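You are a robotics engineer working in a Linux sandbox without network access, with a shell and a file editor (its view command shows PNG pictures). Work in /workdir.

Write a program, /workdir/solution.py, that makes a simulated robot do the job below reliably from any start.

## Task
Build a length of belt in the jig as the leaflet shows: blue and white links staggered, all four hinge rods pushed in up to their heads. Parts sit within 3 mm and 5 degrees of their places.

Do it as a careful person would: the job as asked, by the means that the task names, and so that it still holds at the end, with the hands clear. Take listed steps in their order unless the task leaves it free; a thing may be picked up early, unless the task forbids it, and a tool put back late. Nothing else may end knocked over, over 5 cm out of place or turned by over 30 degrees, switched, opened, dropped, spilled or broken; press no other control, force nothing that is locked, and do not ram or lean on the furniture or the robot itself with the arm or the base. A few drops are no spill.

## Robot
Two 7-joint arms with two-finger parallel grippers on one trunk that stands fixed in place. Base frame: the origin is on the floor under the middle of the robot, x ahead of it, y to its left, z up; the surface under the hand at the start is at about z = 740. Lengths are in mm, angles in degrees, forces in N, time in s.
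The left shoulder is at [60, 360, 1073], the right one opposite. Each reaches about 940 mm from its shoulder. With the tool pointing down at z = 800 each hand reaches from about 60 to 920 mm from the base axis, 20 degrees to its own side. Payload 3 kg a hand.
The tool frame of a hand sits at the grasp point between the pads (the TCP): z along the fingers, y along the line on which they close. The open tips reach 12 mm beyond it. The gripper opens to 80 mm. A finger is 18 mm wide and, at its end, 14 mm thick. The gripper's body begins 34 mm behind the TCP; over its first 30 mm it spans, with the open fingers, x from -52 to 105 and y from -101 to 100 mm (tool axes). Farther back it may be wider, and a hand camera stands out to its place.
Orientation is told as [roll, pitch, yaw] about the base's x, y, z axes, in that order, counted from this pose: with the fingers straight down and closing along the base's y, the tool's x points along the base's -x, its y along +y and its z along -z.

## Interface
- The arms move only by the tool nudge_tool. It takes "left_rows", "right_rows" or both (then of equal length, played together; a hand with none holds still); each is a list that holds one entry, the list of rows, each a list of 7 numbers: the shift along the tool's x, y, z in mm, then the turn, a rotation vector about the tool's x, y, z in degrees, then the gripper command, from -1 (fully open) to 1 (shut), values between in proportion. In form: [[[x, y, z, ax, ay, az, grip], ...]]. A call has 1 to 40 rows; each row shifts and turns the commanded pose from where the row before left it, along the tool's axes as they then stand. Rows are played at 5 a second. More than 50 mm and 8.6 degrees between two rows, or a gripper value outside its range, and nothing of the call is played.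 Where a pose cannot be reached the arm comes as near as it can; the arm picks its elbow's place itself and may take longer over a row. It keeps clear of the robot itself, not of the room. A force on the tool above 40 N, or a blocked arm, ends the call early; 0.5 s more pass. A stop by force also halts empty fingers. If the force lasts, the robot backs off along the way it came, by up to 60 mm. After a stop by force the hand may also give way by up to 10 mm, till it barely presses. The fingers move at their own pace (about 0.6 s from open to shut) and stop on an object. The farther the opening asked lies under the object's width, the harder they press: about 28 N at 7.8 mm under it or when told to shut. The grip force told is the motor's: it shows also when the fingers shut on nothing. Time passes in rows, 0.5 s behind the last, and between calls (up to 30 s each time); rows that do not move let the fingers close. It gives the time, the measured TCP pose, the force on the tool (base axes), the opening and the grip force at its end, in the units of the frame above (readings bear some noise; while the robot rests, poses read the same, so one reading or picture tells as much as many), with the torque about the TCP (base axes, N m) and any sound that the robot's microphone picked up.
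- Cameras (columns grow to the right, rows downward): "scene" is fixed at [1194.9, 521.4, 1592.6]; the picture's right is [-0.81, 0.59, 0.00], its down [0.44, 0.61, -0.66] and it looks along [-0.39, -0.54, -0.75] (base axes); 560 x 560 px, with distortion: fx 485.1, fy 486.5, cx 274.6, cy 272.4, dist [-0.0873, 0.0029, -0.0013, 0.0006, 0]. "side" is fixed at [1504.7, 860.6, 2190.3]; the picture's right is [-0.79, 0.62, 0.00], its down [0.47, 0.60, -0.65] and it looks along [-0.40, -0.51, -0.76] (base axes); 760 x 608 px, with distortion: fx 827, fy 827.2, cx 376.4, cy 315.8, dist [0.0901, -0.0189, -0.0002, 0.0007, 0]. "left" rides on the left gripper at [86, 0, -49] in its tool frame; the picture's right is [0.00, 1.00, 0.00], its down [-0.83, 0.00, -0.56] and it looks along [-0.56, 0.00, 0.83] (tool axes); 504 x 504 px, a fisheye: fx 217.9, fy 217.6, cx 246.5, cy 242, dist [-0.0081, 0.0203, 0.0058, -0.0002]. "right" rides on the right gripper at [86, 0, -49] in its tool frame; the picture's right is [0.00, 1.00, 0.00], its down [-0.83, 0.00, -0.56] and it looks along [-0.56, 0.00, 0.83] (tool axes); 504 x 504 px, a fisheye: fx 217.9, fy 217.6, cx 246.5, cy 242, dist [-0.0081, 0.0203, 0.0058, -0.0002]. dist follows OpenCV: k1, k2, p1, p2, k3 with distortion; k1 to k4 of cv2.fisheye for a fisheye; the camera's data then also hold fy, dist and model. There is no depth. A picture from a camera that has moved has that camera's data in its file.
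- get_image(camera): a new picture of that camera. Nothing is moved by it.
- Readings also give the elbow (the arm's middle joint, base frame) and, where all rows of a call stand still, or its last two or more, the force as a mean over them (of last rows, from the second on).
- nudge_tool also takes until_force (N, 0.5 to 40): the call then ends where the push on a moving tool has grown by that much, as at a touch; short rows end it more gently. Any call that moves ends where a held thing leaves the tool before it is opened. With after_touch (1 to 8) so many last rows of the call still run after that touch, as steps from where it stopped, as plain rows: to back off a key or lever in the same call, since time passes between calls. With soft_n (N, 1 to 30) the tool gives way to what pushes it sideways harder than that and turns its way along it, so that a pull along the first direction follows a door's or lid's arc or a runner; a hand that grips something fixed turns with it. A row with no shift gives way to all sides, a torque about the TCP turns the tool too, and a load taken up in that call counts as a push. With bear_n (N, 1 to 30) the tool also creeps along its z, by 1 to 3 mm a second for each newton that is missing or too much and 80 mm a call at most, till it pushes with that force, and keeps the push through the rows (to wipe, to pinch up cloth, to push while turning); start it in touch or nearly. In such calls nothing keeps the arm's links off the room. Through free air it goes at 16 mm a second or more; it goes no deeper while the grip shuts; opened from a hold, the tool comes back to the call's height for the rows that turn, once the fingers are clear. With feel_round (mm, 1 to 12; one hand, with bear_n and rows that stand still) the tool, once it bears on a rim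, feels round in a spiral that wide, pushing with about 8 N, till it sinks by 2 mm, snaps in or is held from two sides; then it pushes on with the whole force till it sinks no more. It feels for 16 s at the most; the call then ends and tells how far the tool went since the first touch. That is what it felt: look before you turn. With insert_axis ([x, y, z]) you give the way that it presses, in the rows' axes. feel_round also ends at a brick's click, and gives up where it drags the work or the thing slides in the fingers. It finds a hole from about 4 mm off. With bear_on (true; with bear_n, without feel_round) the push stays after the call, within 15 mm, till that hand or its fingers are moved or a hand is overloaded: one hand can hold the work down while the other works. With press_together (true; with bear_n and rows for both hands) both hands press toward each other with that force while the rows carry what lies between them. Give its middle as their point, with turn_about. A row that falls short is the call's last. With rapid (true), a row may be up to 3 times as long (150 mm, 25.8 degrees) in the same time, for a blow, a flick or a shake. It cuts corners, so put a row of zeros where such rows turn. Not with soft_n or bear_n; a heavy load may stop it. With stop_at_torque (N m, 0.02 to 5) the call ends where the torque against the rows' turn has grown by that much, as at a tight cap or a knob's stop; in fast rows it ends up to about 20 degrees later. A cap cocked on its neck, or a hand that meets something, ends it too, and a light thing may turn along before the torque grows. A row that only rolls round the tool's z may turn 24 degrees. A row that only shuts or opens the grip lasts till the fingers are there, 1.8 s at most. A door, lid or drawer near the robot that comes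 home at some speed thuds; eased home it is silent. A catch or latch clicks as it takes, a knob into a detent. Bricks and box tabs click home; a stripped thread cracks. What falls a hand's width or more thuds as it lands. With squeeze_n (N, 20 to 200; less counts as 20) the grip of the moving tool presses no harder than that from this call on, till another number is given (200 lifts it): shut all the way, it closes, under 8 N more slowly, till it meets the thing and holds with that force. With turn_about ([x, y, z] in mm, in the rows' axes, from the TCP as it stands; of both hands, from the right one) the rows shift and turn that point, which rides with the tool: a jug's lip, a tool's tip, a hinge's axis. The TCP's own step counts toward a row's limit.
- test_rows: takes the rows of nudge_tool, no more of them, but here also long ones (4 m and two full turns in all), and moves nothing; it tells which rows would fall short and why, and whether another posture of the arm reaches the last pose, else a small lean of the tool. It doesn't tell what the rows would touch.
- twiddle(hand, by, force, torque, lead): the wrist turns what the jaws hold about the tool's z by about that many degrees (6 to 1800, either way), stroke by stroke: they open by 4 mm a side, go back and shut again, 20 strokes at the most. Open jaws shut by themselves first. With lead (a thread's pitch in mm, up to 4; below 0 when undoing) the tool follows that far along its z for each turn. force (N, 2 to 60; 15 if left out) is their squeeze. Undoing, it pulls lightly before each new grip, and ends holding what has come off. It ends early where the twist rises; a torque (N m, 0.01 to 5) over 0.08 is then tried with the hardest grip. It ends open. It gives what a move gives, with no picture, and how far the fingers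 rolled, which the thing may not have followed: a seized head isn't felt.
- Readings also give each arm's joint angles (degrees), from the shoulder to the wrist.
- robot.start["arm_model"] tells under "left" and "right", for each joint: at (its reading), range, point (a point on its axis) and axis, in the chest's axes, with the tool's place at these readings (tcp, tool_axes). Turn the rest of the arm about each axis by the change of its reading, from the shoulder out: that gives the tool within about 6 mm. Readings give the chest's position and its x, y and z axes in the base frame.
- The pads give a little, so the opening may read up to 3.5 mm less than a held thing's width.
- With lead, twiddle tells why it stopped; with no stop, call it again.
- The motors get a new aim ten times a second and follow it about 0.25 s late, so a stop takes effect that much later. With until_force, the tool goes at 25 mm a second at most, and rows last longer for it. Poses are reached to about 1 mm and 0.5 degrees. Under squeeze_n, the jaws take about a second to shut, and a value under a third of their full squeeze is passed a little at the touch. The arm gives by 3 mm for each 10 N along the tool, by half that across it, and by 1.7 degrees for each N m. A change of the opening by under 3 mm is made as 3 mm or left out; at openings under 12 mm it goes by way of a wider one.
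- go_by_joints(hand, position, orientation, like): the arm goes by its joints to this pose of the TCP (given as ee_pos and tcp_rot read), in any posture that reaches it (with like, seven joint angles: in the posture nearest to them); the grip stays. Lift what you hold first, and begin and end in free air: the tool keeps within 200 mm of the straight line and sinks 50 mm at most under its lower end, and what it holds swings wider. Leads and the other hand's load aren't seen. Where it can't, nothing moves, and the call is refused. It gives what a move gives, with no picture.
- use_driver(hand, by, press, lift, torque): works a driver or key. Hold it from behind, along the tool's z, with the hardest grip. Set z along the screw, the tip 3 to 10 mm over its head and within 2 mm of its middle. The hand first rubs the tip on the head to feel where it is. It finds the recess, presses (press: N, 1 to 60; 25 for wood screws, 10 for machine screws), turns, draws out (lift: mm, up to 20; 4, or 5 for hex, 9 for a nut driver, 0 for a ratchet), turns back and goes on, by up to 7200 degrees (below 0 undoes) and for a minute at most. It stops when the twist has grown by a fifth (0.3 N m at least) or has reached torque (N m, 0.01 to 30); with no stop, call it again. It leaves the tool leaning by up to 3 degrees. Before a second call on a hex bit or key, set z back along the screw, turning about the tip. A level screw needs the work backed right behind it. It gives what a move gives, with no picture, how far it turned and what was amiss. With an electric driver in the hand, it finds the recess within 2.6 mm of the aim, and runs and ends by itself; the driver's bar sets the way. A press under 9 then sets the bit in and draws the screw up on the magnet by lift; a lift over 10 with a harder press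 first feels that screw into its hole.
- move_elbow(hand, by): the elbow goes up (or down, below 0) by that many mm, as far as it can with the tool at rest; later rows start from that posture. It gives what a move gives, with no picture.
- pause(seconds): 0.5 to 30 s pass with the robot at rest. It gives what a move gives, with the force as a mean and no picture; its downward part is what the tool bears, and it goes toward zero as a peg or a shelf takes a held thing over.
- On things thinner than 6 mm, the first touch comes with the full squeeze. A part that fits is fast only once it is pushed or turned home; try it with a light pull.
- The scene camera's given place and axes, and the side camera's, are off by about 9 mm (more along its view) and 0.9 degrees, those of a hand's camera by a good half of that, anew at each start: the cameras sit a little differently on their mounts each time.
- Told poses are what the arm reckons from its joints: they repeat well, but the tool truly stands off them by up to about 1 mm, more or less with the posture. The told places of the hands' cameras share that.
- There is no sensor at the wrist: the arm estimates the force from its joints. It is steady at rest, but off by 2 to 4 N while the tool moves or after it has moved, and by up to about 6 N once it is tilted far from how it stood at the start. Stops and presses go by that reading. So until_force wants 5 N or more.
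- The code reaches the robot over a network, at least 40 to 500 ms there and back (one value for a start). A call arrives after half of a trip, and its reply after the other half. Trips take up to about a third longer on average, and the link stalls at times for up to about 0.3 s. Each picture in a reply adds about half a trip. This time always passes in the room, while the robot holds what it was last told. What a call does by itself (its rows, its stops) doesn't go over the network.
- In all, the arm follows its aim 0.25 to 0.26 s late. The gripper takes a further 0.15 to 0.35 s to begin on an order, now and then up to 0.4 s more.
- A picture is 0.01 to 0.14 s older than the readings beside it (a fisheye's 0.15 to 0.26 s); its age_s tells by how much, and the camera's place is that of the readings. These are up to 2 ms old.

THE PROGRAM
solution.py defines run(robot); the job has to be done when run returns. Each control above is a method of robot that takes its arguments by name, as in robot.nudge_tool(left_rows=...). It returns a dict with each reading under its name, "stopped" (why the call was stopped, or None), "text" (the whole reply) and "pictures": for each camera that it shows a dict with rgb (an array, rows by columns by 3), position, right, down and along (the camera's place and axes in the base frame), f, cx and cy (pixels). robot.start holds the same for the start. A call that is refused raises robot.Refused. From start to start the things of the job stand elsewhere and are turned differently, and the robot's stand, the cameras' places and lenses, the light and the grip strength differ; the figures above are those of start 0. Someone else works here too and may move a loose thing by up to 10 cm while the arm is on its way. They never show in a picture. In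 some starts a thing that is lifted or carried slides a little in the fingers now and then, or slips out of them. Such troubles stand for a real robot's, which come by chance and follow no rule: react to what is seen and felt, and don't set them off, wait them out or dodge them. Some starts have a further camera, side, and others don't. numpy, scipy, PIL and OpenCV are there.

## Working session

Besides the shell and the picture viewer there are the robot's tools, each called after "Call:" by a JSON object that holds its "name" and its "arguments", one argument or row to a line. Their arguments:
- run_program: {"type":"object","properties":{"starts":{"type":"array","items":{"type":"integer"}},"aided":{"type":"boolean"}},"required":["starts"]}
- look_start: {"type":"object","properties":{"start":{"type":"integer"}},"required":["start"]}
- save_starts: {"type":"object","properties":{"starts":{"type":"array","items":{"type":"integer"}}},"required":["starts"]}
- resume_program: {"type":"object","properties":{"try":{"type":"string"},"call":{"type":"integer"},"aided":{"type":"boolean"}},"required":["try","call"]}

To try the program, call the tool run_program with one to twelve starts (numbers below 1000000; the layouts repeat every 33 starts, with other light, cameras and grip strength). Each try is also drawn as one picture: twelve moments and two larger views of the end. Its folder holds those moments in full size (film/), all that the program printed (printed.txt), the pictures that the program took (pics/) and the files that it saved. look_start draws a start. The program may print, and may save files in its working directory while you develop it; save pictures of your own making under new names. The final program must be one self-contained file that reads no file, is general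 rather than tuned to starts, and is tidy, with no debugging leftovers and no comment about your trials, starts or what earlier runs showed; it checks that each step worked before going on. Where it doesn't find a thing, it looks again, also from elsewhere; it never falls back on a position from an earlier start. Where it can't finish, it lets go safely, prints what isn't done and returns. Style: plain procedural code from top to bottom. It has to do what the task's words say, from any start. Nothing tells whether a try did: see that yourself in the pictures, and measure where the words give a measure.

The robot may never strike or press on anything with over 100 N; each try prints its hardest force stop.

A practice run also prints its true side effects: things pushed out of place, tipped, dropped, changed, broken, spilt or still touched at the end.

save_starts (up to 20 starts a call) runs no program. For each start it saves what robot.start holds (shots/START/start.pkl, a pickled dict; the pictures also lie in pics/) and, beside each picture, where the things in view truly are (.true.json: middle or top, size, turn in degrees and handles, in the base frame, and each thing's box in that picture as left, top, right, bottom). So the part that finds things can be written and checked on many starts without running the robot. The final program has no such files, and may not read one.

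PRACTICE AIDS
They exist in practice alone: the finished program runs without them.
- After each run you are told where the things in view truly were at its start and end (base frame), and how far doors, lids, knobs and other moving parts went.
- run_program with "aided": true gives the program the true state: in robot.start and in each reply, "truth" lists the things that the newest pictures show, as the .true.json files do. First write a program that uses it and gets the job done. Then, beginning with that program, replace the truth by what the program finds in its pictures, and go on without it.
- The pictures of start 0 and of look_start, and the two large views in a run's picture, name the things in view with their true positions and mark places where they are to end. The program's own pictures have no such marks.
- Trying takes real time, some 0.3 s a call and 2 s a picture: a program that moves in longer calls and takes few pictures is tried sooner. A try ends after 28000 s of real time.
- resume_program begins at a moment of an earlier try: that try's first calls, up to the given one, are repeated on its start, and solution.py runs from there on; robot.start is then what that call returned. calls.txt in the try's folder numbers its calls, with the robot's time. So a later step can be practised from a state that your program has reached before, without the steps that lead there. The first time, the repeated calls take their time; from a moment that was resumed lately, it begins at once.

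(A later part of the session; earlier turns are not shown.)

```bash
cd /workdir/dev; cat p4_task.py
```

```text
# ---------------------------------------------------------------- handling the parts

# What the fingers read on a link's rib, across an overturned link and on a rod's head.
GRIP_WIDTHS = {"blue": (3.5, 9), "white": (3.5, 9), "white on end": (3.5, 9), "white on back": (45, 52),
               "white on rib": (45, 52), "blue on back": (25, 53), "blue on rib": (25, 53), "rod": (9, 13.5)}


def forget(cell, part):
    cell.loose = [other for other in cell.loose if other is not part]


def surroundings(cell, but=None):
    return screens(cell) + [(part.kind, part.pose) for part in cell.loose if part is not but]


def look_about(cell, hand, kind, middle):
    """Looks for a lacking part near this point from three sides: on the bench, then on top of the other things."""
    views = []
    for twist in (-40, -130, 50):
        if kind in lacking(cell):
            views.append(look_at(cell, hand, np.r_[middle[:2], TABLE + 15], 190, twist))
            take_stock(cell, views[-1:])
    if kind in lacking(cell):
        others = surroundings(cell)
        solids = [place(pose, corners) for name, pose in others if name != "leaflet"
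                  for corners in SHAPES[name]["solids"]]
        ground = relief(solids + [place(pose, BOUNDS["rest"]) for _, pose in cell.rests])
        finds = find_lying(views, kind, others)
        if not any(quality > 0.6 for _, _, quality in finds):
            finds.append((kind, *find_fallen(views, kind, middle, ground, others)))
        kind, pose, quality = max(finds, key=lambda find: find[2])
        FALLEN.append(dict(views=[view["number"] for view in views], kind=needed_as(kind), middle=middle, others=others, rests=cell.rests, call=len(CALLS), found=(pose, quality)))  #DBG
        log(cell, hand, "FALLEN", kind, quality, *([] if pose is None else [pose[:3, 3], yaw_of(pose), tilt_of(pose)]))  #DBG
        if quality > 0.5:
            cell.loose.append(SimpleNamespace(kind=kind, pose=pose, score=quality, misses=0))


def find_again(cell, hand, part):
    """Looks for a part that is not where it was: nearby, then all over the bench."""
    log(cell, hand, "FIND AGAIN", part.kind, part.pose[:3, 3])  #DBG
    forget(cell, part)
    look_about(cell, hand, needed_as(part.kind), place(part.pose, BOUNDS[part.kind].mean(0)))
    survey(cell)


def close_fit(cell, view, part):
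    """The pose of a loose part in a close picture, and the quality of the fit."""
    others, rod = surroundings(cell, part), part.kind == "rod"
    poses = [part.pose @ flat(0, 0, 0, turn) for turn in (0, -4, 4, -8, 8)]
    if rod:
        poses += [pose @ flat(8 - ROD_TIP, 0, 0, 180) for pose in poses]
    radius = 12 if rod else 6 if part.pose[2, 3] > TABLE + 3 else 28
    level = best_fit([view], part.kind, poses, radius, others, ROLLING if rod else LEVEL)
    aslant = fit([view], part.kind, level[0], TUMBLING if rod else LOOSE, others)
    mark(cell, view, part.kind, (aslant if level[1] < min(0.55, aslant[1] - 0.1) else level)[0])  #DBG
    log(cell, view["hand"], "close", part.kind, level[0][:3, 3], yaw_of(level[0]), "moved", apart(level[0], part.pose), level[1], "aslant", (inv(level[0]) @ aslant[0])[:3, 3], turn_of(inv(level[0]) @ aslant[0]), aslant[1])  #DBG
    return aslant if level[1] < min(0.55, aslant[1] - 0.1) else level


def let_go(cell, hand, opening=None):
    """Opens the fingers, unless told otherwise just enough to free what they hold, and lifts the hand."""
    set_fingers(cell, hand, opening or max(cell.reading[hand + "_opening"] + 10, 22))
    rise(cell, hand, 45)


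def pick_up(cell, part, plan):
    """Looks at the part from just above it and grips it; tells whether the hand holds it."""
    hand = plan.hand
    cell.opening[hand] = max(plan.opening, 44)
    part.misses += 1
    if not travel(cell, hand, raised(plan.start @ plan.grip, 45), [plan.start @ plan.grip], part):
        return False
    pose, quality = close_fit(cell, look(cell, hand), part)
    if quality < 0.5 or part.misses > 4:
        cell.doubted.append(part)
        find_again(cell, hand, part)
        return False
    start, shifted, part.pose = pose @ inv(part.pose) @ plan.start, apart(pose, part.pose), pose
    if shifted > 10:
        return False
    cell.opening[hand] = plan.opening
    settle(cell, hand, start @ flat(0, 0, 35 if part.kind in OVERTURNED else 19) @ plan.grip, 0.7)
    left = creep(cell, hand, start @ plan.grip)
    log(cell, hand, "down", left, measured(cell, hand)[:3, 3] - (start @ plan.grip)[:3, 3])  #DBG
    if left < 3.5 and GRIP_WIDTHS[part.kind][0] < set_fingers(cell, hand, 0) < GRIP_WIDTHS[part.kind][1]:
        log(cell, hand, "gripped", cell.reading[hand + "_opening"], cell.reading[hand + "_grasp_force"], cell.reading[hand + "_wrist_force"])  #DBG
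        part.grip, part.misses = plan.hold, 0
        return True
    log(cell, hand, "MISSED", cell.reading[hand + "_opening"])  #DBG
    MISSED.append(start @ plan.grip)
    let_go(cell, hand, plan.opening)
    return False


def carry(cell, hand, part, goal, work):
    """Carries the held part to the goal, or as low over it as is clear; tells whether it got there."""
    for repeat in range(3):
        if holding(cell, hand):
            if travel(cell, hand, goal @ part.grip, [pose @ part.grip for pose in work], part):
                return holding(cell, hand)
            set_fingers(cell, hand, 0)
    return False


def see_in_hand(cell, view, part):
    """Measures how the part sits in the fingers, for it may have slid; tells whether it is seen there."""
    pose = view["tool"] @ inv(part.grip)
    if part.kind == "rod":
        view = dict(view, gripper=gripper_planes(18))
        poses = [tipped_as_seen(view, pose @ flat(0, 0, up)) for up in (0, -3, -6, 3)]
        near = fit([view], "rod", poses[0], (1, 1, 1, 0.01, 0.01, 0.7))
        far = near if near[1] > 0.45 else best_fit([view], "rod", poses, 9, (), (2, 1, 2, 0.01, 0.01, 0.7), 4)
    else:
        poses = [pose @ frame((0, 0, rib), (0, tip, 0)) @ flat(0, 0, -21)
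                 for rib in (21, 17) for tip in range(-24, 25, 4)]
        near = fit([view], part.kind, pose, (3, 1.5, 2, 1.5, 3, 1.5))
        far = near if near[1] > 0.6 else best_fit([view], part.kind, poses, 14, (), LOOSE, 5)
    found, quality = far if far[1] > near[1] + 0.1 else near
    if part.kind == "rod":
        found = tipped_as_seen(view, found)
    mark(cell, view, part.kind, found)  #DBG
    log(cell, view["hand"], "in hand", part.kind, (inv(pose) @ found)[:3, 3], turn_of(inv(pose) @ found), near[1], far[1])  #DBG
    if quality < (0.25 if part.kind == "rod" else 0.35):        # glare may hide much of a rod's shaft
        return False
    part.grip = inv(found) @ view["tool"]
    return holding(cell, view["hand"])


def set_down(cell, hand, part, spot):
    """Sets the held part down on this spot; where it has tipped or got elsewhere, it is looked for."""
    upright = part.kind not in OVERTURNED
    if carry(cell, hand, part, raised(spot, 36), [spot]):
        if upright:
            see_in_hand(cell, look(cell, hand), part)
        settle(cell, hand, raised(spot, 12) @ part.grip, 1)
    if holding(cell, hand):
        creep(cell, hand, raised(cell.aim[hand], (spot @ part.grip)[2, 3] - 1 - cell.aim[hand][2, 3]))
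    part.pose = measured(cell, hand) @ inv(part.grip)
    placed = upright and holding(cell, hand) and apart(part.pose, spot) < 4
    log(cell, hand, "set down" if placed else "LOST", part.kind, part.pose[:3, 3], place(inv(cell.jig), part.pose[:3, 3]))  #DBG
    let_go(cell, hand, None if upright else RIGHTING[part.kind][3])
    if placed:
        part.pose = spot
    else:
        find_again(cell, hand, part)


# ---------------------------------------------------------------- the links

def lay_link(cell, hand, part, end):
    """Lowers the held link into the jig, steering by the link and the jig in one picture; tells whether it is in."""
    if not carry(cell, hand, part, raised(end, 36), [end]):
        return False
    blocked = 0
    for attempt in range(7):
        view = look(cell, hand)
        if blocked == 2 or not see_in_hand(cell, view, part):
            break
        jig = jig_in(cell, view, [(part.kind, view["tool"] @ inv(part.grip))])
        goal = jig @ inv(cell.jig) @ end @ part.grip
        off = apart(view["tool"], raised(goal, 18))
        if off > 6:
            move(cell, hand, raised(goal, max(view["tool"][2, 3] - goal[2, 3], 18)), still=0)
            if creep(cell, hand, raised(goal, 18), 12, 5) > 5:
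                break
        if settle(cell, hand, raised(goal, 18)) and off < 2:
            creep(cell, hand, raised(goal, -0.3), 7, 2)
            log(cell, hand, "lowered", measured(cell, hand)[:3, 3] - goal[:3, 3], cell.reading[hand + "_wrist_force"])  #DBG
            if holding(cell, hand) and measured(cell, hand)[2, 3] - goal[2, 3] < 2:
                cell.opening[hand] = 16
                move(cell, hand, raised(cell.aim[hand], 0.9), still=4)      # so that the fingers don't drag the link
                rise(cell, hand, 45)
                return True
            blocked += 1
            move(cell, hand, raised(goal, 18), 5)
    return False


def seated(cell, view, jig, k):
    """Whether the picture shows a link lying properly in place k."""
    kind, x, y = LINK_PLACES[k]
    goal = jig @ flat(x, y, 0)
    pose, quality = fit([view], kind, goal, (2, 2, 2, 2, 2, 2), screens(cell, goal))
    error = inv(goal) @ pose
    mark(cell, view, kind, pose)  #DBG
    log(cell, view["hand"], "SEAT", k, error[:3, 3], turn_of(error), quality)  #DBG
    return quality > 0.45 and norm(error[:3, 3]) < 2.8 and norm(turn_of(error)) < 4


def check_links(cell, hand, places, twists):
    """Looks at laid links from one side after another; one that is not seen in its place counts as loose again."""
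    for twist in twists:
        if places:
            middle = place(cell.jig, [(*LINK_PLACES[k][1:], 14) for k in places]).mean(0)
            view = look_at(cell, hand, middle, 130, twist) if twist else look(cell, hand)
            jig = jig_in(cell, view)
            places = [k for k in places if not seated(cell, view, jig, k)]
    for k in places:
        cell.laid.remove(k)
        kind, x, y = LINK_PLACES[k]
        find_again(cell, hand, SimpleNamespace(kind=kind, pose=cell.jig @ flat(x, y, 0)))


def check_belt(cell):
    """Looks whether the laid links that no rod holds yet are still in their places."""
    free = [k for k in cell.laid if all(abs(LINK_PLACES[k][2] - y) > PITCH for y in cell.gaps)]
    check_links(cell, cell.last_hand, free, (-40, -130, 50))


def sweep_in(cell, stray):
    """One go at sweeping this link in, if it lies too far off for any grip; tells whether there was a way to try."""
    solids, distance = obstacles(cell, stray), remoteness(stray.pose[:3, 3])
    combs = [part for part in cell.loose if part.kind == "blue" and part.pose[2, 3] < TABLE + 3 and part is not stray]
    if distance < 870 or not combs or cell.sweeps == 5 or loose_grips(stray.kind, stray.pose, solids):
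        return False
    plan = plan_sweep(stray.kind, stray.pose, combs, solids)
    if plan.cost == np.inf:
        return False
    hand, comb = plan.hand, plan.part
    log(cell, hand, "PLAN SWEEP", stray.pose[:3, 3], "cost", plan.cost, comb.pose[:3, 3], "to", plan.end[:3, 3], "slant", wrap(yaw_of(plan.stroke[0]) - heading_of(hand, stray.pose[:3, 3]) - 180), (inv(plan.end) @ plan.stroke[-1])[:3, 3], turn_of(plan.grip @ DOWN))  #DBG
    if pick_up(cell, comb, plan):
        cell.sweeps += 1
        if carry(cell, hand, comb, raised(plan.stroke[0], 36), plan.stroke):
            see_in_hand(cell, look(cell, hand), comb)
            if creep(cell, hand, plan.stroke[0] @ comb.grip) < 5:
                play(cell, hand, plan.stroke @ comb.grip, 1, until_force=10)
                log(cell, hand, "  swept", measured(cell, hand)[:3, 3] - (plan.stroke[-1] @ comb.grip)[:3, 3])  #DBG
                look(cell, hand)  #DBG
                stray.pose = frame((plan.end - stray.pose)[:3, 3] * (1, 1, 0)) @ stray.pose
            rise(cell, hand, 45)
        set_down(cell, hand, comb, plan.start)
        find_again(cell, hand, stray)
    return True


def choose_link(cell, k):
    """The link to handle next and its plan; one that lies awkwardly is first brought to a better spot."""
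    kind, x, y = LINK_PLACES[k]
    links = [part for part in cell.loose if part.kind in CELLS]
    fallen = [part for part in links if part.pose[2, 3] > TABLE + 3][:1]
    goal, solids = cell.jig @ flat(x, y, 0), obstacles(cell, *fallen)
    for part in fallen or links:
        astray = part.kind in OVERTURNED or (fallen and part.kind != kind)
        if astray or plan_transfers([part.pose], part.pose, solids)[0].cost > 140:
            plan = plan_fetch(part.kind, part.pose, cell.jig, cell.jig, obstacles(cell, part))
            if plan.cost < np.inf:
                return part, plan
    links = [part for part in fallen or links if part.kind == kind]
    *plans, ideal = plan_transfers([part.pose for part in links] + [goal], goal, solids)
    ranks = [plan.cost + 5 * part.misses - 20 * part.score for part, plan in zip(links, plans)]
    for part, plan in ((links[n], plans[n]) for n in np.argsort(ranks)):
        if plan.cost > ideal.cost + 50:
            plan = cheapest([plan, plan_fetch(kind, part.pose, goal, cell.jig, obstacles(cell, part))])
        if plan.cost < np.inf:
            return part, plan
    return None, None


def lay_next_link(cell):
    """One go at the first empty place; tells whether there was a link to try."""
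    k = min(set(range(len(LINK_PLACES))) - set(cell.laid))
    part, plan = choose_link(cell, k)
    if part is None:
        return False
    hand = cell.last_hand = plan.hand
    log(cell, hand, "PLAN", k, part.kind, part.pose[:3, 3], "cost", plan.cost, turn_of(plan.grip @ DOWN), plan.grip[0, 3], "to", plan.end[:3, 3])  #DBG
    if not pick_up(cell, part, plan):
        return True
    if plan.end[2, 3] < TABLE + JIG_HEIGHT / 2:
        set_down(cell, hand, part, plan.end)
    elif lay_link(cell, hand, part, plan.end):
        forget(cell, part)
        cell.laid.append(k)
        check_links(cell, hand, [k], (None, -40, -130))
    else:
        blocked, solids, link = holding(cell, hand), obstacles(cell, part), measured(cell, hand) @ inv(part.grip)
        spots = free_spots(part.kind, link, plan.end, cell.jig, solids)
        set_down(cell, hand, part, best_spot(hand, measured(cell, hand), part.grip, spots, solids)[0])
        if blocked:
            check_belt(cell)
            for kind in lacking(cell):
                look_about(cell, hand, kind, plan.end[:3, 3])
    return True


# ---------------------------------------------------------------- the rods

# Where a rod's tip butts against a knuckle, the rod is tried again, turned by these angles about its head.
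PECKS = [(0, 0), (0, 0), (-1, 0), (1, 0), (0, 1), (0, -1), (-1, 1), (-1, -1), (1, 1), (1, -1), (-2, 0), (2, 0)]


def tip_hidden(view, part):
    """Whether the held rod droops so far that the camera looks straight along it and its head may hide its tip."""
    log(SimpleNamespace(reading=dict(clock=0)), view["hand"], "eye over rod", place(part.grip @ inv(view["tool"]), view["eye"][:3, 3]))  #DBG
    return place(part.grip @ inv(view["tool"]), view["eye"][:3, 3])[2] < 15


def level_rod(cell, hand, part, hinge, taken):
    """Turns a drooping rod back to how it was taken, by leaning the hand while the rod's tip rests on the bench."""
    start = raised(hinge @ flat(ROD_TIP + 18, 0, 0), 7)
    dip = np.degrees(np.arcsin((start[2, 3] - TABLE - 3) / (ROD_TIP * start[2, 2])))
    part.grip = taken
    move(cell, hand, frame((start @ taken - cell.aim[hand])[:3, 3]) @ cell.aim[hand], 6, 0)
    creep(cell, hand, start @ frame(turn=(0, -dip, 0)) @ taken, 12, 2)
    log(cell, hand, "LEVELLED", dip, turn_of(inv(start) @ measured(cell, hand) @ inv(taken)), cell.reading[hand + "_wrist_force"], cell.reading[hand + "_opening"])  #DBG
    move(cell, hand, start @ taken, 4)


def line_up(cell, hand, part, hinge, taken):
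    """Sets the held rod on the hinge line, its tip just before the belt; gives that line as the camera sees it."""
    levelled = False
    for repeat in range(6):
        view = look(cell, hand)
        found = see_in_hand(cell, view, part)
        if holding(cell, hand) and not levelled and (not found or tip_hidden(view, part)):
            level_rod(cell, hand, part, hinge, taken)
            levelled = True
            continue
        if not found:
            return None
        seen = jig_in(cell, view) @ inv(cell.jig) @ hinge
        tip = place(inv(seen) @ view["tool"] @ inv(part.grip), (-ROD_TIP, 0, 0))
        log(cell, hand, "tip", tip)  #DBG
        if tip[0] > 8:
            move(cell, hand, seen @ flat(ROD_TIP + tip[0], 0, 0) @ part.grip, still=0)
        settle(cell, hand, seen @ flat(ROD_TIP, 0, 0) @ part.grip, 0.4)
        if norm(tip) < 2:
            break
    return seen


def inside_belt(view, part):
    """Whether the far half of the held rod is out of sight, as it is in the hinge but not on top of the belt."""
    return shaft_seen(view, view["tool"] @ inv(part.grip), [flat(x, 0, 0) for x in range(-150, -110, 4)]).mean() < 0


def thread_rod(cell, hand, part, hinge):
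    """Feeds the held rod more than half-way into the hinge; gives how far it then sticks out, or None."""
    if not carry(cell, hand, part, hinge @ flat(ROD_TIP + 18, 0, 0), along(hinge, THREADING)):
        return None
    gap, seen, taken = ROD_TIP, hinge, part.grip
    for peck in PECKS:
        if gap == ROD_TIP:
            seen = line_up(cell, hand, part, hinge, taken)
        if seen is None or not holding(cell, hand):
            break
        grip = frame(turn=(0, *peck)) @ part.grip
        settle(cell, hand, seen @ flat(gap, 0, 0) @ grip, 0.4)
        gap = LET_GO + creep(cell, hand, seen @ flat(LET_GO, 0, 0) @ grip, 9, 2.5)
        log(cell, hand, "threading", peck, gap, (inv(seen) @ measured(cell, hand) @ inv(grip))[:3, 3], cell.reading[hand + "_wrist_force"])  #DBG
        far_enough = gap < LET_GO + 20 and holding(cell, hand)
        if far_enough and inside_belt(look(cell, hand), part):
            return gap
        log(cell, hand, "NOT IN", far_enough)  #DBG
        gap = ROD_TIP if far_enough or gap > ROD_TIP - 20 else gap + 12
        move(cell, hand, seen @ flat(gap, 0, 0) @ grip, 4)
    if holding(cell, hand) and gap < ROD_TIP:
        move(cell, hand, seen @ flat(ROD_TIP, 0, 0) @ part.grip, 5)
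    return None


def measure_rod(cell, hand, y):
    """Looks how far the rod at this hinge sticks out, and notes it; tells whether there is one."""
    head = place(cell.jig, (ROD_HOME + cell.gaps.pop(y, 60), y, 7))
    for twist in (None, -40, -130, 50):
        view = look_at(cell, hand, head, 120, twist) if twist else look(cell, hand)
        hinge = jig_in(cell, view) @ flat(ROD_HOME, y, 7)
        poses = [hinge @ frame((gap, 0, -sag * (gap + 50) / 57), (0, sag, 0))
                 for gap in np.arange(-4, ROD_TIP - 15, 3) for sag in (0, 1.5)[:1 + (gap > 40)]]
        pose, quality = best_fit([view], "rod", poses, 1, screens(cell), (5, 1, 1, 0.01, 0.5, 0.5), 5)
        mark(cell, view, "rod", pose)  #DBG
        log(cell, hand, "ROD GAP", y, (inv(hinge) @ pose)[:3, 3], quality)  #DBG
        if quality > 0.45:
            cell.gaps[y] = (inv(hinge) @ pose)[0, 3]
            return True
    return False


def start_rod(cell, y):
    """One go at putting a rod into this hinge, a fallen one first; tells whether there was a rod to try."""
    hinge, rods = cell.jig @ flat(ROD_HOME, y, 7), [part for part in cell.loose if part.kind == "rod"]
    plan = cheapest(plan_rod([rod], hinge, obstacles(cell, rod)) for rod in rods if not on_rest(rod.pose))
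    if plan.cost == np.inf:
        plan = plan_rod(rods, hinge, obstacles(cell))
    if plan.cost == np.inf:
        return False
    hand, part, cell.last_hand = plan.hand, plan.part, plan.hand
    log(cell, hand, "PLAN ROD", y, part.pose[:3, 3], plan.cost, "roll", turn_of(inv(hinge) @ plan.end)[0], turn_of(HALF_TURN @ plan.grip @ DOWN))  #DBG
    if not pick_up(cell, part, plan):
        return True
    gap = thread_rod(cell, hand, part, plan.end)
    if gap is None and holding(cell, hand):
        set_down(cell, hand, part, part.pose)
        return True
    part.pose = measured(cell, hand) @ inv(part.grip)
    forget(cell, part)
    set_fingers(cell, hand, 24)
    if gap is None:
        rise(cell, hand, 45)
        if not (abs(place(inv(hinge), part.pose[:3, 3]))[1:].max() < 5 and measure_rod(cell, hand, y)):
            find_again(cell, hand, part)
    else:
        move(cell, hand, frame(25 * hinge[:3, 0]) @ cell.aim[hand], 8)
        cell.gaps[y] = gap
    return True


def push_rod(cell, y):
    """Pushes on the head of the rod in this hinge with the shut fingers; tells whether there was a way to try."""
    hinge, first, last = cell.jig @ flat(ROD_HOME, y, 7), cell.gaps[y] + 12, -2.5 - 2 * min(cell.strokes[y], 2)
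    choices = list(itertools.product((5, 14, 22, 30), ROLLS, (180, 0)))
    plan = plan_stroke(hinge, first, last, head_push, choices, obstacles(cell), cell.last_hand)
    if plan.cost == np.inf:
        return False
    hand, behind, home = plan.hand, hinge @ flat(first, 0, 0) @ plan.grip, hinge @ flat(last, 0, 0) @ plan.grip
    cell.opening[hand], cell.last_hand = 0, hand
    if travel(cell, hand, behind, [behind, home]):
        settle(cell, hand, behind, 0.7)
        cell.gaps[y] = max(last + creep(cell, hand, home, 10 + 2 * cell.strokes[y], 2), 0)
        log(cell, hand, "pushed", (inv(hinge) @ measured(cell, hand) @ inv(plan.grip))[:3, 3], cell.reading[hand + "_wrist_force"])  #DBG
        move(cell, hand, frame(15 * hinge[:3, 0]) @ cell.aim[hand], 5, 0)
        rise(cell, hand, 45)
    return True


def draw_rod_back(cell, y):
    """Draws a rod that has jammed back by its head, so that the links settle; tells whether there was a way to try."""
    hinge, first = cell.jig @ flat(ROD_HOME, y, 7), max(cell.gaps[y], 15)
    choices = list(itertools.product((8, 14, 22), ROLLS, [4]))
    plan = plan_stroke(hinge, first, max(LET_GO, first + 20), head_grip, choices, obstacles(cell), cell.last_hand)
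    if plan.cost == np.inf:
        return False
    hand, (start, end) = plan.hand, (hinge @ flat(x, 0, 0) @ plan.grip for x in (first, max(LET_GO, first + 20)))
    cell.opening[hand], cell.last_hand = 24, hand
    if travel(cell, hand, raised(start, 25), [start, end]):
        if creep(cell, hand, start) < 3:
            set_fingers(cell, hand, 0)
            cell.gaps[y] += max(LET_GO - first, 20) - creep(cell, hand, end, 25)
            log(cell, hand, "DRAWN", cell.gaps[y], cell.reading[hand + "_opening"])  #DBG
        let_go(cell, hand, 24)
    return True


def finish_rod(cell, y):
    """One stroke on the rod in this hinge, then a look at it; tells whether there was a way to try."""
    jammed = cell.strokes[y] % 3 == 2 and cell.gaps[y] > 3
    if cell.strokes[y] == 7 or not (draw_rod_back(cell, y) if jammed else push_rod(cell, y)):
        return False
    cell.strokes[y] += 1
    for other in HINGES if len(cell.gaps) == len(HINGES) else [y]:
        head = cell.jig @ flat(ROD_HOME + cell.gaps[other], other, 7)
        if not measure_rod(cell, cell.last_hand, other):
            find_again(cell, cell.last_hand, SimpleNamespace(kind="rod", pose=head))
    return True


# ---------------------------------------------------------------- the job

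def open_hinges(cell):
    return [y for y in HINGES if cell.gaps.get(y, ROD_TIP) > 1]


def try_next_step(cell):
    """One go at the first of the leaflet's steps that is not done; tells whether there was a way to try it."""
    y = open_hinges(cell)[0]
    if len(cell.laid) == len(LINK_PLACES) and y not in cell.gaps:
        check_belt(cell)
    if len(cell.laid) < len(LINK_PLACES):
        return any(sweep_in(cell, part) for part in cell.loose if part.kind in CELLS) or lay_next_link(cell)
    return finish_rod(cell, y) if y in cell.gaps else start_rod(cell, y)


def build_belt(cell):
    """Works through the steps; one that didn't work comes up again, and when it is stuck it surveys the bench anew."""
    surveys = 0
    for attempt in range(60):
        if not open_hinges(cell) or surveys > 3:
            return
        if not try_next_step(cell):
            cell.loose, cell.doubted, surveys = [], [], surveys + 1
            survey(cell)
            for kind in lacking(cell):
                look_about(cell, HANDS[surveys % 2], kind, cell.jig[:3, 3])


def stand_clear(cell):
    """Lowers and lets go of whatever a hand still holds, and parks both hands."""
    for hand in HANDS:
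        if holding(cell, hand):
            creep(cell, hand, raised(cell.aim[hand], TABLE + 13 - cell.aim[hand][2, 3]))
            let_go(cell, hand)
    for hand in HANDS:
        park(cell, hand)


def run(robot):
    ARMS.update({hand: read_arm(robot.start, hand) for hand in HANDS})
    cell = SimpleNamespace(robot=robot, reading=robot.start, opening=dict.fromkeys(HANDS, 80), last_hand=HANDS[0],
                           jig=None, leaflet=None, rests=[], loose=[], doubted=[], laid=[], gaps={},
                           strokes=dict.fromkeys(HINGES, 0), sweeps=0)
    cell.aim = {hand: measured(cell, hand) for hand in HANDS}
    cell.told_mount = {hand: inv(cell.aim[hand]) @ camera_pose(robot.start["pictures"][hand]) for hand in HANDS}
    cell.mount = dict(cell.told_mount)
    try:
        if get_bearings(cell):
            build_belt(cell)
        else:
            print("Not done: the jig was not found.")
    except robot.Refused as refusal:
        print("Given up, for the robot refused a move:", refusal)
    stand_clear(cell)
    for k, (kind, _, _) in enumerate(LINK_PLACES):
        if k not in cell.laid:
            print(f"Not done: the {kind} link of row {k // 2 + 1} is not in its place.")
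    for y in open_hinges(cell):
        print(f"Not done: the rod behind row {HINGES.index(y) + 1} is not pushed home.")
```

```bash
cd /workdir/dev; cat p2_arm.py
```

```text
# ---------------------------------------------------------------- reach and clearance

SIDE = {"left": 1, "right": -1}
ARMS = {}                           # each arm's joints, as the robot tells them at the start
MISSED = []                         # poses of the tool at which a grip has failed
SWINGS = (0, 25, -25, 50)           # readings of the third joint to choose from; it turns the elbow outwards
DOWN = np.diag([-1.0, 1, -1, 1])
HALF_TURN = flat(0, 0, 0, 180)
MARGIN = 5.0                        # kept between the hand and what it passes; the arm keeps twice as much
HAND_POINTS = np.vstack([[(x, y, z) for x, z in ((-17, -36), (17, -36), (-31, -88), (31, -88))
                          for y in np.linspace(-102, 102, 11)],
                         [(x, y, z) for x, z in ((73, -63), (91, -46), (109, -65)) for y in (-14, 14)],
                         box(-20, 20, -100, 100, -140, -60), box(-52, -28, -20, 20, -83, -43)])
# Balls that fill the arm: a joint, how far from it along its axis and along the next joint's, and the radius.
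ARM_BALLS = np.array([(2, -200, 0, 60), (2, -140, 0, 60), (2, -80, 0, 60), (3, -55, 0, 68), (3, 0, 0, 58),
                      (3, 55, 0, 68), (4, -350, 0, 56), (4, -290, 0, 56), (4, -230, 0, 56), (4, -180, 45, 50),
                      (4, -130, 80, 36), (4, -70, 88, 36), (4, 0, 72, 55), (4, 0, 0, 55)])
BOUNDS = {"blue": box(-50, 50, -26, 26, 0, 28), "white": box(-25, 25, -26, 26, 0, 28),
          "white on end": box(-18, 10, -26, 26, 0, 50), "white on back": box(-27, 19, -25, 25, 0, 37),
          "white on rib": box(-26, 26, -25, 25, 0, 28), "blue on back": box(-50, 50, -23, 23, 0, 37),
          "blue on rib": box(-50, 50, -26, 26, 0, 28), "jig": box(-87, 87, -96, 96, -JIG_HEIGHT, 9),
          "rod": box(-ROD_TIP, 8, -6, 6, -6, 6), "rest": box(-150, -8, -20, 20, -ROD_REST, 1),
          "leaflet": np.array([(x, y, z) for x in (-213, 213) for y, z in ((-3, 0), (135, 269), (197, 0))], float)}
UNDERSIDES = {kind: np.array([(x, y, BOUNDS[kind][0, 2]) for x in np.linspace(*BOUNDS[kind][[0, -1], 0], 7)
                              for y in BOUNDS[kind][[0, -1], 1]]) for kind in (*CELLS, "rod")}
BOX_NORMALS = np.array([(1, 0, 0), (-1, 0, 0), (0, 1, 0), (0, -1, 0), (0, 0, 1)], float)
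LEAFLET_NORMALS = np.vstack([BOX_NORMALS[:2], unit(np.array(
    [(x, y, z) for x in (-1, 0, 1)
     for y, z in ((-0.89, 0.45), (-0.5, 0.87), (0, 1), (0.6, 0.8), (0.97, 0.22), (-1, 0), (1, 0))]))])


def tool_at(x, y, z, yaw, pitch=0.0, roll=0.0):
    """A pose of the tool; a pitch above zero raises the camera, and the roll is about the level x axis."""
    return flat(x, y, z, yaw) @ frame(turn=(roll, 0, 0)) @ frame(turn=(0, pitch, 0)) @ DOWN


def raised(pose, height):
    return frame((0, 0, height)) @ pose


def shoulder_of(hand):
    return np.array([60.0, 360.0 * SIDE[hand], 1073.0])


def remoteness(points):
    """How far the points lie from the nearer shoulder."""
    return np.min([norm(points - shoulder_of(hand), axis=-1) for hand in HANDS], 0)


def read_arm(reading, hand):
    told, chest = reading["arm_model"][hand], frame(reading["chest position"])
    tool = frame(told["tcp"])
    for pose, axes in ((chest, reading["chest axes"]), (tool, told["tool_axes"])):
        pose[:3, :3] = Rotation.from_matrix(np.transpose(axes)).as_matrix()
    return SimpleNamespace(at=np.array(told["at"]), limits=np.transpose(told["range"]), tool=chest @ tool,
                           points=place(chest, told["point"]), axes=unit(np.array(told["axis"]) @ chest[:3, :3].T))


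def chain(hand, angles):
    """For each set of joint angles: the tool's pose, a point on each joint's axis, and those axes."""
    arm = ARMS[hand]
    turns = Rotation.from_rotvec(((angles - arm.at)[..., None] * arm.axes).reshape(-1, 3), degrees=True)
    moves = np.tile(np.eye(4), (len(angles), 7, 1, 1))
    moves[..., :3, :3] = turns.as_matrix().reshape(-1, 7, 3, 3)
    moves[..., :3, 3] = arm.points - np.einsum("nkij,kj->nki", moves[..., :3, :3], arm.points)
    for k in range(1, 7):
        moves[:, k] = moves[:, k - 1] @ moves[:, k]
    points, axes = (np.einsum("nkij,kj->nki", moves[..., :3, :3], vectors) for vectors in (arm.points, arm.axes))
    return moves[:, 6] @ arm.tool, points + moves[..., :3, 3], axes


def heading_of(hand, points):
    """In which direction the points lie from the shoulder."""
    ahead = points - shoulder_of(hand)
    return np.degrees(np.arctan2(ahead[..., 1], ahead[..., 0]))


def joints_for(hand, tools, swing):
    """The joint angles that take the tool to each pose, and by how much they miss it."""
    heading = heading_of(hand, tools[:, :3, 3] - 150 * tools[:, :3, 2])
    angles, misses = np.tile((0.0, 45, 0, 90, 0, 50, 0), (len(tools), 1)), np.zeros(len(tools))
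    angles[:, 0], angles[:, 2] = -SIDE[hand] * heading - 0.6 * swing, swing
    angles[:, 6] = SIDE[hand] * (np.degrees(np.arctan2(-tools[:, 0, 1], tools[:, 1, 1])) - heading)
    free, going = [0, 1, 3, 4, 5, 6], np.arange(len(tools))
    for repeat in range(12):
        now, points, axes = chain(hand, angles[going])
        turns = Rotation.from_matrix(tools[going, :3, :3] @ now[:, :3, :3].transpose(0, 2, 1)).as_rotvec()
        errors = np.hstack([tools[going, :3, 3] - now[:, :3, 3], 300 * turns])
        slopes = np.dstack([np.cross(axes, now[:, None, :3, 3] - points), 300 * axes])[:, free]
        steps = np.linalg.solve(slopes @ slopes.transpose(0, 2, 1) + 60 * np.eye(6), slopes @ errors[..., None])[..., 0]
        angles[going[:, None], free] += np.degrees(steps) / np.maximum(abs(steps).max(1, keepdims=True) / 0.5, 1)
        angles[:, 6] = wrap(angles[:, 6] + 45) - 45
        angles, misses[going] = np.clip(angles, *ARMS[hand].limits), norm(errors, axis=1)
        going = going[misses[going] > 0.5]
        if not len(going):
            break
    return angles, misses


def strain(hand, angles, misses):
    """How awkward each posture is: 0 is easy, infinite is out of reach."""
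    slack = np.minimum(angles - ARMS[hand].limits[0], ARMS[hand].limits[1] - angles).min(1)
    cost = (np.maximum(62 - angles[:, 3], 0) ** 2 / 15 + np.maximum(24 - slack, 0) + 0.4 * abs(angles[:, 2])
            + np.maximum(22 - angles[:, 5], 0) ** 2 / 9 + np.maximum(abs(angles[:, 4]) - 70, 0))
    return np.where((misses > 1) | (slack < 4) | (angles[:, 3] < 30), np.inf, cost)


def solids_of(things):
    """The things' outer bounds, as planes in the base frame that face upwards or sideways."""
    solids = []
    for kind, pose in things:
        corners = place(pose, BOUNDS[kind])
        normals = (LEAFLET_NORMALS if kind == "leaflet" else BOX_NORMALS) @ flat(0, 0, 0, yaw_of(pose))[:3, :3].T
        solids.append(np.c_[normals, -(normals @ corners.T).max(1)])
    return solids


def widened(solids, by):
    """The solids with a wider berth round the leaflet, which is the second of them."""
    return [planes - (0, 0, 0, by * (k == 1)) for k, planes in enumerate(solids)]


def room_at(solids, points):
    """How far each point lies outside the nearest solid."""
    return np.min([heights(planes, np.array(points)).max(-1) for planes in solids], 0)


def lift_needed(hand, angles, solids, carried=(), spare=MARGIN):
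    """How far each posture must rise for the arm, the hand and the carried points to clear the bench and the solids."""
    tools, joints, axes = chain(hand, angles)
    own = np.vstack([box(0, 0, 0, 0, -250, -150)[:2], HAND_POINTS, *carried])
    joint, along, across, radius = ARM_BALLS.T
    axes[:, ::2] *= -SIDE[hand]     # the left arm's rolling joints count the other way round
    points = np.hstack([joints[:, joint] + along[:, None] * axes[:, joint] + across[:, None] * axes[:, joint + 1],
                        own @ tools[:, :3, :3].transpose(0, 2, 1) + tools[:, None, :3, 3]])
    room = MARGIN + np.concatenate([radius + spare, (50, 50), np.zeros(len(own) - 2)])
    lifts = TABLE + room - points[..., 2]
    for planes in solids:
        over = ((room[:, None] - heights(planes, points)) / np.maximum(planes[:, 2], 1e-6)).min(-1)
        lifts = np.maximum(lifts, np.minimum(over, 400))
    return lifts.max(1)


def effort(hand, tools, solids, swings=SWINGS):
    """The strain of working at each pose and of standing above it; infinite where there is no room."""
    tools = np.array(tools)
    best = np.full(len(tools), np.inf)
    near = norm(tools[:, :3, 3] - 207 * tools[:, :3, 2] - shoulder_of(hand), axis=1) < 808
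    for swing in swings:
        todo = np.flatnonzero(near & (best > 0.4 * abs(swing)))
        if len(todo):
            angles, misses = joints_for(hand, tools[todo], swing)
            above = joints_for(hand, raised(tools[todo], 45), swing)
            cost = np.maximum(strain(hand, angles, misses), strain(hand, *above))
            better = cost < best[todo]
            todo, angles, cost = todo[better], angles[better], cost[better]
        if len(todo):
            lifts = lift_needed(hand, angles, solids)
            cost += np.clip(lift_needed(hand, angles, widened(solids[:2], 10), spare=25), 0, 30)
            best[todo] = np.minimum(best[todo], cost + np.where(lifts > 2.5, np.inf, 2 * np.maximum(lifts + 3, 0)))
    for tool in MISSED:
        best += 40 * np.exp(-((((tools - tool) * (4, 4, 4, 0.1)) ** 2).sum((1, 2))))
    return best


def effort_along(hand, poses, grips, solids):
    """For each grip, the effort of taking a thing through the poses with one swing of the elbow."""
    tools = np.concatenate([pose @ grips for pose in poses])
    return np.min([effort(hand, tools, solids, [swing]).reshape(len(poses), -1).max(0) for swing in SWINGS], 0)


def station(hand, tool, angles):
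    """A tool's pose as its place, its yaw wound the way the wrist is, its lean, and the elbow's swing."""
    wound = heading_of(hand, tool[:3, 3]) + SIDE[hand] * angles[6]
    yaw = wound + wrap(yaw_of(tool) - wound)
    return np.array([*tool[:3, 3], yaw, *turn_of(flat(0, 0, 0, -yaw) @ tool @ DOWN), angles[2]])


def poses_between(stations):
    """Poses in small steps from station to station, and the swing at each."""
    line = [stations[:1]]
    for a, b in zip(stations, stations[1:]):
        count = max(norm(b[:3] - a[:3]) / 24, (abs(b[3] - a[3]) + norm(b[4:] - a[4:])) / 8, 1)
        line.append(np.linspace(a, b, 1 + int(np.ceil(count)))[1:])
    line = np.vstack(line)
    yaws, leans = (Rotation.from_rotvec(turns, degrees=True) for turns in (line[:, 3:4] * (0, 0, 1), line[:, 4:7]))
    poses = np.tile(np.eye(4), (len(line), 1, 1))
    poses[:, :3, :3], poses[:, :3, 3] = (yaws * leans).as_matrix(), line[:, :3]
    return poses @ DOWN, line[:, 7]


def route(hand, a, b, solids, carried):
    """The poses and joint angles of a way that rises just enough over what is low and goes round what is tall."""
    spots = [(x, SIDE[hand] * y, min(a[2], b[2])) for x in range(400, 801, 80) for y in range(-100, 501, 100)]
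    ways = [[a, b]] + [[a, np.r_[spot, a[3:]], np.r_[spot, b[3:]], b] for spot in [a[:3], b[:3]] + spots]
    ways += [[a, np.r_[spot, (a[3:] + b[3:]) / 2], b] for spot in spots]
    best = (np.inf, None, None)
    for stations in sorted(ways, key=lambda way: norm(np.diff(way, axis=0)[:, :3], axis=1).sum()):
        poses, swings = poses_between(np.array(stations))
        if 4 * len(poses) >= best[0]:
            continue
        steps = np.maximum(abs(np.arange(len(poses)) - np.arange(len(poses))[:, None]) - 1, 0)
        for repeat in range(5):
            angles, misses = joints_for(hand, poses, swings)
            lifts = lift_needed(hand, angles, solids, carried)
            if lifts.max() < 1 or repeat == 4:
                break
            poses[:, 2, 3] += np.maximum((lifts - 14 * steps).max(1), 0)
        extra = max(poses[:, 2, 3].max() - max(a[2], b[2], TABLE + 110), 0)
        faults = (misses > 3).sum() + 5 * (lifts > 3).sum() + 5 * (abs(np.diff(angles, axis=0)).max(1) > 30).sum()
        best = min(best, (4 * len(poses) + 2 * extra + 100 * faults, poses, angles), key=lambda entry: entry[0])
        if not extra and not faults:
            break
    return best[1:]


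# ---------------------------------------------------------------- ways to hold things
# A grip is the tool's pose in the frame of the thing that it holds.

ROLLS = (0, 6, -6, 12, -12, 18, -18, 24, -24, 30, -30)      # the hand may roll about a rod to clear the leaflet
LET_GO = 60         # how far a rod still sticks out when it is let go; held farther in, it would lever the links up
THREADING = range(LET_GO, 181, 20)                          # how far it sticks out on the way there
# For an overturned link: x and z of the point to grip, how far to tip it, and the opening of the fingers.
# A blue link is too long for the fingers to span, so it is tipped end over end.
RIGHTING = {"white on end": (-20, 34, 45, 22), "white on back": (-6, 20, 72, 60), "white on rib": (0, 22, 40, 60),
            "blue on back": (-37, 17, 110, 58), "blue on rib": (-37, 20, 110, 62)}


def rib_grip(pitch, offset=0.0, skew=0.0, roll=0.0):
    """The fingertips astride a link's rib, just above its body."""
    angle = np.radians(pitch)
    return tool_at(offset, 0, 16.3 + 12 * np.cos(angle) + 9 * abs(np.sin(angle)) + 0.3 * abs(roll), skew, pitch, roll)


def head_grip(lean, roll, height):
    """The fingers on a rod's head, leaning towards its tip; the camera looks along the rod from behind."""
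    return frame(turn=(roll, 0, 0)) @ tool_at(1, 0, height, 180, -lean)


def head_push(lean, roll, yaw):
    """The edge of the shut fingertips against the back of a rod's head."""
    side = 1 if yaw == 0 else -1
    return frame(turn=(roll, 0, 0)) @ tool_at(8, 0, -2.5, yaw, side * lean) @ frame((-9 * side, 0, -12))


def cheapest(plans):
    return min(plans, key=lambda plan: plan.cost, default=SimpleNamespace(cost=np.inf))


def plan_transfers(links, goal, solids):
    """For each link, the easiest way to take it to the goal in one grip."""
    starts, ends = np.array([[link, link @ HALF_TURN] for link in links]), np.array([goal, goal @ HALF_TURN])
    plans = [[] for _ in links]
    for hand, pitch in itertools.product(HANDS, (0, -9, 9, -17, 17, -24, 24)):
        grip = rib_grip(pitch)
        laying = effort(hand, ends @ grip, solids) + abs(pitch)
        if laying.min() < np.inf:
            taking = effort(hand, starts.reshape(-1, 4, 4) @ grip, solids).reshape(-1, 2)
            for k, costs in enumerate(taking):
                plans[k].append(SimpleNamespace(
                    cost=costs.min() + laying.min() + norm(links[k][:3, 3] - shoulder_of(hand)) / 50, hand=hand,
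                    start=starts[k, costs.argmin()], grip=grip, hold=grip, end=ends[laying.argmin()], opening=24))
    return [cheapest(options) for options in plans]


def outline_of(kind):
    return np.array([(x, y, 5) for x in 12.5 * np.arange(-CELLS[kind], CELLS[kind] + 1, 2) for y in (-25, 0, 25)])


def fingers_of(opening):
    """Points on the outside of the two fingers, in the tool's frame."""
    return np.array([(x, side * (opening / 2 + y), z) for x in (-9, 9) for side in (-1, 1)
                     for y, z in ((0, 12), (14, 12), (14, -8), (21, -15), (28, -23))])


def awkward_grips(kind, link, solids):
    """Grips for a link that lies far off or hemmed in, the easiest first.

    The fingers may come askew to the rib: they turn the link as they shut.
    """
    far = 12.5 * CELLS[kind] - 13
    skews = (0, 20, -20, 38, -38, 55, -55) + ((70, -70) if kind == "white" else ())
    pitches = (0, -15, -25, -32, 15, 22, 27, 30, 33, 37, 42, 46)
    choices = list(itertools.product(pitches, (0, far, -far), skews, (0, 10, -10)))
    choices += itertools.product((0, 8, -8, 15, -15), (0, far, -far), skews[:3], (5, -5, 15, -15, 20, -20))
    openings = [min(15 + 18 * abs(np.tan(np.radians(skew))) + abs(skew) / 6, 59) for _, _, skew, _ in choices]
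    grips, plans = np.array([rib_grip(*choice) for choice in choices]), []
    fingers = np.array([place(grip, fingers_of(opening)) for grip, opening in zip(grips, openings)])
    for hand, start in itertools.product(HANDS, (link, link @ HALF_TURN)):
        room = room_at(solids, place(start, fingers)).min(1)
        costs = effort(hand, start @ grips, solids) + abs(np.array(choices)) @ (1, 0.4, 0.6, 5)
        costs += np.where(room < 0, np.inf, 8 * np.maximum(4 - room, 0))
        for k in np.argsort(costs)[:30]:
            pitch, offset, skew, _ = choices[k]
            turned = place(start @ flat(offset, 0, 0, skew) @ flat(-offset, 0, 0), outline_of(kind))
            squeeze = max(1 - room_at(solids, turned).min(), 0) if skew else 0
            opening = openings[k] + np.clip(room[k] - 3, 0, 7)
            plans.append(SimpleNamespace(cost=costs[k] + 10 * squeeze, hand=hand, start=start, grip=grips[k],
                                         hold=rib_grip(pitch, offset), opening=opening))
    return sorted((plan for plan in plans if plan.cost < np.inf), key=lambda plan: plan.cost)


def righting_grips(kind, link, solids):
    """Grips for an overturned link, the easiest first; it is set down tipped over to its next resting pose."""
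    x, z, tip, opening = RIGHTING[kind]
    tipped, plans = frame((-12.5 * CELLS[kind], 0, 0), (0, tip, 0)), []
    tipped = raised(tipped, 1 - place(tipped, SHAPES[kind]["points"])[:, 2].min())
    starts, leans = ([link, link @ HALF_TURN], (-30, -42, -54)) if tip > 90 else ([link], (0, -15, -30))
    for start, lean, yaw, up, roll in itertools.product(starts, leans, (0, 180), (0, 6, 12), (0, 12, -12)):
        grip, hold = (frame((x, 0, z + up), (0, lean, 0)) @ tool_at(0, 0, 0, yaw, 0, angle) for angle in (roll, 0))
        drop = max(MARGIN + 4 - place(tipped @ hold, HAND_POINTS)[:, 2].min(), 0)
        fingers = place(start @ grip, fingers_of(opening))
        crowding = max(-room_at(solids, fingers).min(), 0)
        for hand in HANDS if crowding < 10 and fingers[:, 2].min() > link[2, 3] + 2 else []:
            cost = effort(hand, [start @ grip], solids)[0] + drop ** 2 / 4 + up + 2 * abs(roll) + 4 * crowding
            plans.append(SimpleNamespace(cost=cost, hand=hand, start=start, grip=grip, opening=opening,
                                         hold=raised(tipped @ hold, drop)))
    return sorted((plan for plan in plans if plan.cost < 90), key=lambda plan: plan.cost)


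def loose_grips(kind, link, solids):
    return (righting_grips if kind in OVERTURNED else awkward_grips)(kind, link, solids)


def free_spots(kind, link, goal, jig, solids):
    """Poses on the bench where a link may be set down, each with the cost of going on from there to the goal."""
    spots = place(jig, [(x, y, -JIG_HEIGHT) for x in range(-420, 421, 28) for y in range(-196, 197, 28)])
    spots = spots[remoteness(spots) < 850]
    ends = np.array([flat(*spot, yaw) for spot in spots for yaw in range(0, 180, 45)])
    room = room_at(solids, outline_of(kind) @ ends[:, :3, :3].transpose(0, 2, 1) + ends[:, None, :3, 3]).min(1)
    costs = norm(ends[:, :3, 3] - link[:3, 3], axis=1) / 12 + np.maximum(30 - room, 0)
    free = np.flatnonzero(room > 14)
    free = free[np.argsort(costs[free])[:750:3]]
    costs = costs[free] + [min(plan.cost, 200) for plan in plan_transfers(ends[free], goal, solids)]
    return np.concatenate([ends[free], ends[free] @ HALF_TURN]), np.tile(costs, 2)


def best_spot(hand, tool, hold, spots, solids):
    """Of the free spots, the best for a hand that stands at this pose with this hold, and its cost."""
    ends, costs = spots
    turns = np.array([joints_for(hand, tools, 0)[0][:, 6] for tools in (ends @ hold, np.array([tool] * len(ends)))])
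    costs = costs + effort(hand, ends @ hold, solids) + abs(turns[0] - turns[1]) / 8
    return ends[costs.argmin()], costs.min()


def plan_fetch(kind, link, goal, jig, solids):
    """A way to set a link down on a free spot from which it can be taken to the goal."""
    plans = loose_grips(kind, link, solids)[:12]
    spots = plans and free_spots(kind, link, goal, jig, solids)
    for plan in plans:
        plan.end, onward = best_spot(plan.hand, plan.start @ plan.grip, plan.hold, spots, solids)
        plan.cost += onward
    return cheapest(plans)


def plan_sweep(kind, link, combs, solids):
    """A way to sweep a far link in, with the side of a blue link that is held by the end of its rib.

    This comb pushes the link square-on along an arc, which bends inwards as the reach allows.
    """
    plans = []
    for hand, pitch in itertools.product(HANDS, (42, 34, 26)):
        grip = rib_grip(pitch, 37)
        starts = [(comb, comb.pose @ flat(0, 0, 0, turn)) for comb in combs for turn in (0, 180)]
        taking = effort(hand, [start @ grip for _, start in starts], solids)
        for side, slant, beyond, steps in itertools.product((-1, 1), range(0, 41, 8), (30, 20, 10), (10, 6)):
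            arc = [flat(*link[:2, 3], TABLE + 3, heading_of(hand, link[:3, 3]) + 180 + side * slant)]
            for step in range(steps):
                arc.append(arc[-1] @ flat(0, -14 * side, 0, 3 * side))
            width = abs(place(inv(arc[0]) @ link, BOUNDS[kind])[:, 1]).max()
            stroke = arc @ flat(50 - beyond, side * (width + 30), 0)
            room = min(room_at(solids, [place(pose, outline_of(name)) for pose in poses]).min()
                       for name, poses in ((kind, arc), ("blue", stroke)))
            if room > 0 and taking.min() < np.inf:
                cost = effort_along(hand, stroke[::2], grip[None], solids)[0] + 10 * max(10 - room, 0)
                cost += taking.min() + 2 * max(remoteness(arc[-1][:3, 3]), 890) - 4 * beyond
                comb, start = starts[taking.argmin()]
                plans.append(SimpleNamespace(cost=cost, hand=hand, part=comb, start=start, grip=grip, hold=grip,
                                             stroke=stroke, end=arc[-1], opening=24))
    return cheapest(plans)


def on_rest(rod):
    return abs(rod[2, 3] - TABLE - ROD_REST) < 3


def along(hinge, gaps):
    """The poses of a rod that sticks out of the hinge by these gaps."""
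    return [hinge @ flat(gap, 0, 0) for gap in gaps]


def plan_rod(rods, hinge, solids):
    """The easiest way to take one of the rods by its head and to bring it in along the hinge line."""
    plans, rolls = [], np.array(ROLLS)
    for hand, lean in itertools.product(HANDS, (14, 8, 20, 2, -6)):
        grips = np.array([head_grip(lean, roll, 4) for roll in rolls])
        threading = effort_along(hand, along(hinge, THREADING), grips, solids) + abs(rolls) + abs(lean - 14)
        threading += 15 * (not 8 <= lean <= 14)     # the gripper or the head would hide the rod's tip
        for rod in rods if threading.min() < np.inf else []:
            height, tilting = (4, 1) if on_rest(rod.pose) else (8.5, 5)
            grips = np.array([head_grip(lean, roll, height) for roll in rolls[:5]])
            taking = effort(hand, rod.pose @ grips, solids) + tilting * abs(rolls[:5])
            plans.append(SimpleNamespace(
                cost=taking.min() + threading.min() + 5 * rod.misses + norm(rod.pose[:3, 3] - shoulder_of(hand)) / 50,
                hand=hand, part=rod, start=rod.pose, grip=grips[taking.argmin()], hold=grips[taking.argmin()],
                end=hinge @ frame(turn=(rolls[threading.argmin()] - rolls[taking.argmin()], 0, 0)), opening=21))
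    return cheapest(plans)


def plan_stroke(hinge, first, last, contact, choices, solids, used):
    """The easiest way to move a rod along its hinge, with the hand that was used last if that will do."""
    grips, plans = np.array([contact(*choice) for choice in choices]), []
    for hand in HANDS:
        costs = effort_along(hand, along(hinge, np.linspace(first, last, 7)), grips, solids)
        costs += abs(np.array(choices)) @ (0.5, 1, -0.1) + 30 * (hand != used)
        plans.append(SimpleNamespace(cost=costs.min(), hand=hand, grip=grips[costs.argmin()]))
    return cheapest(plans)
```

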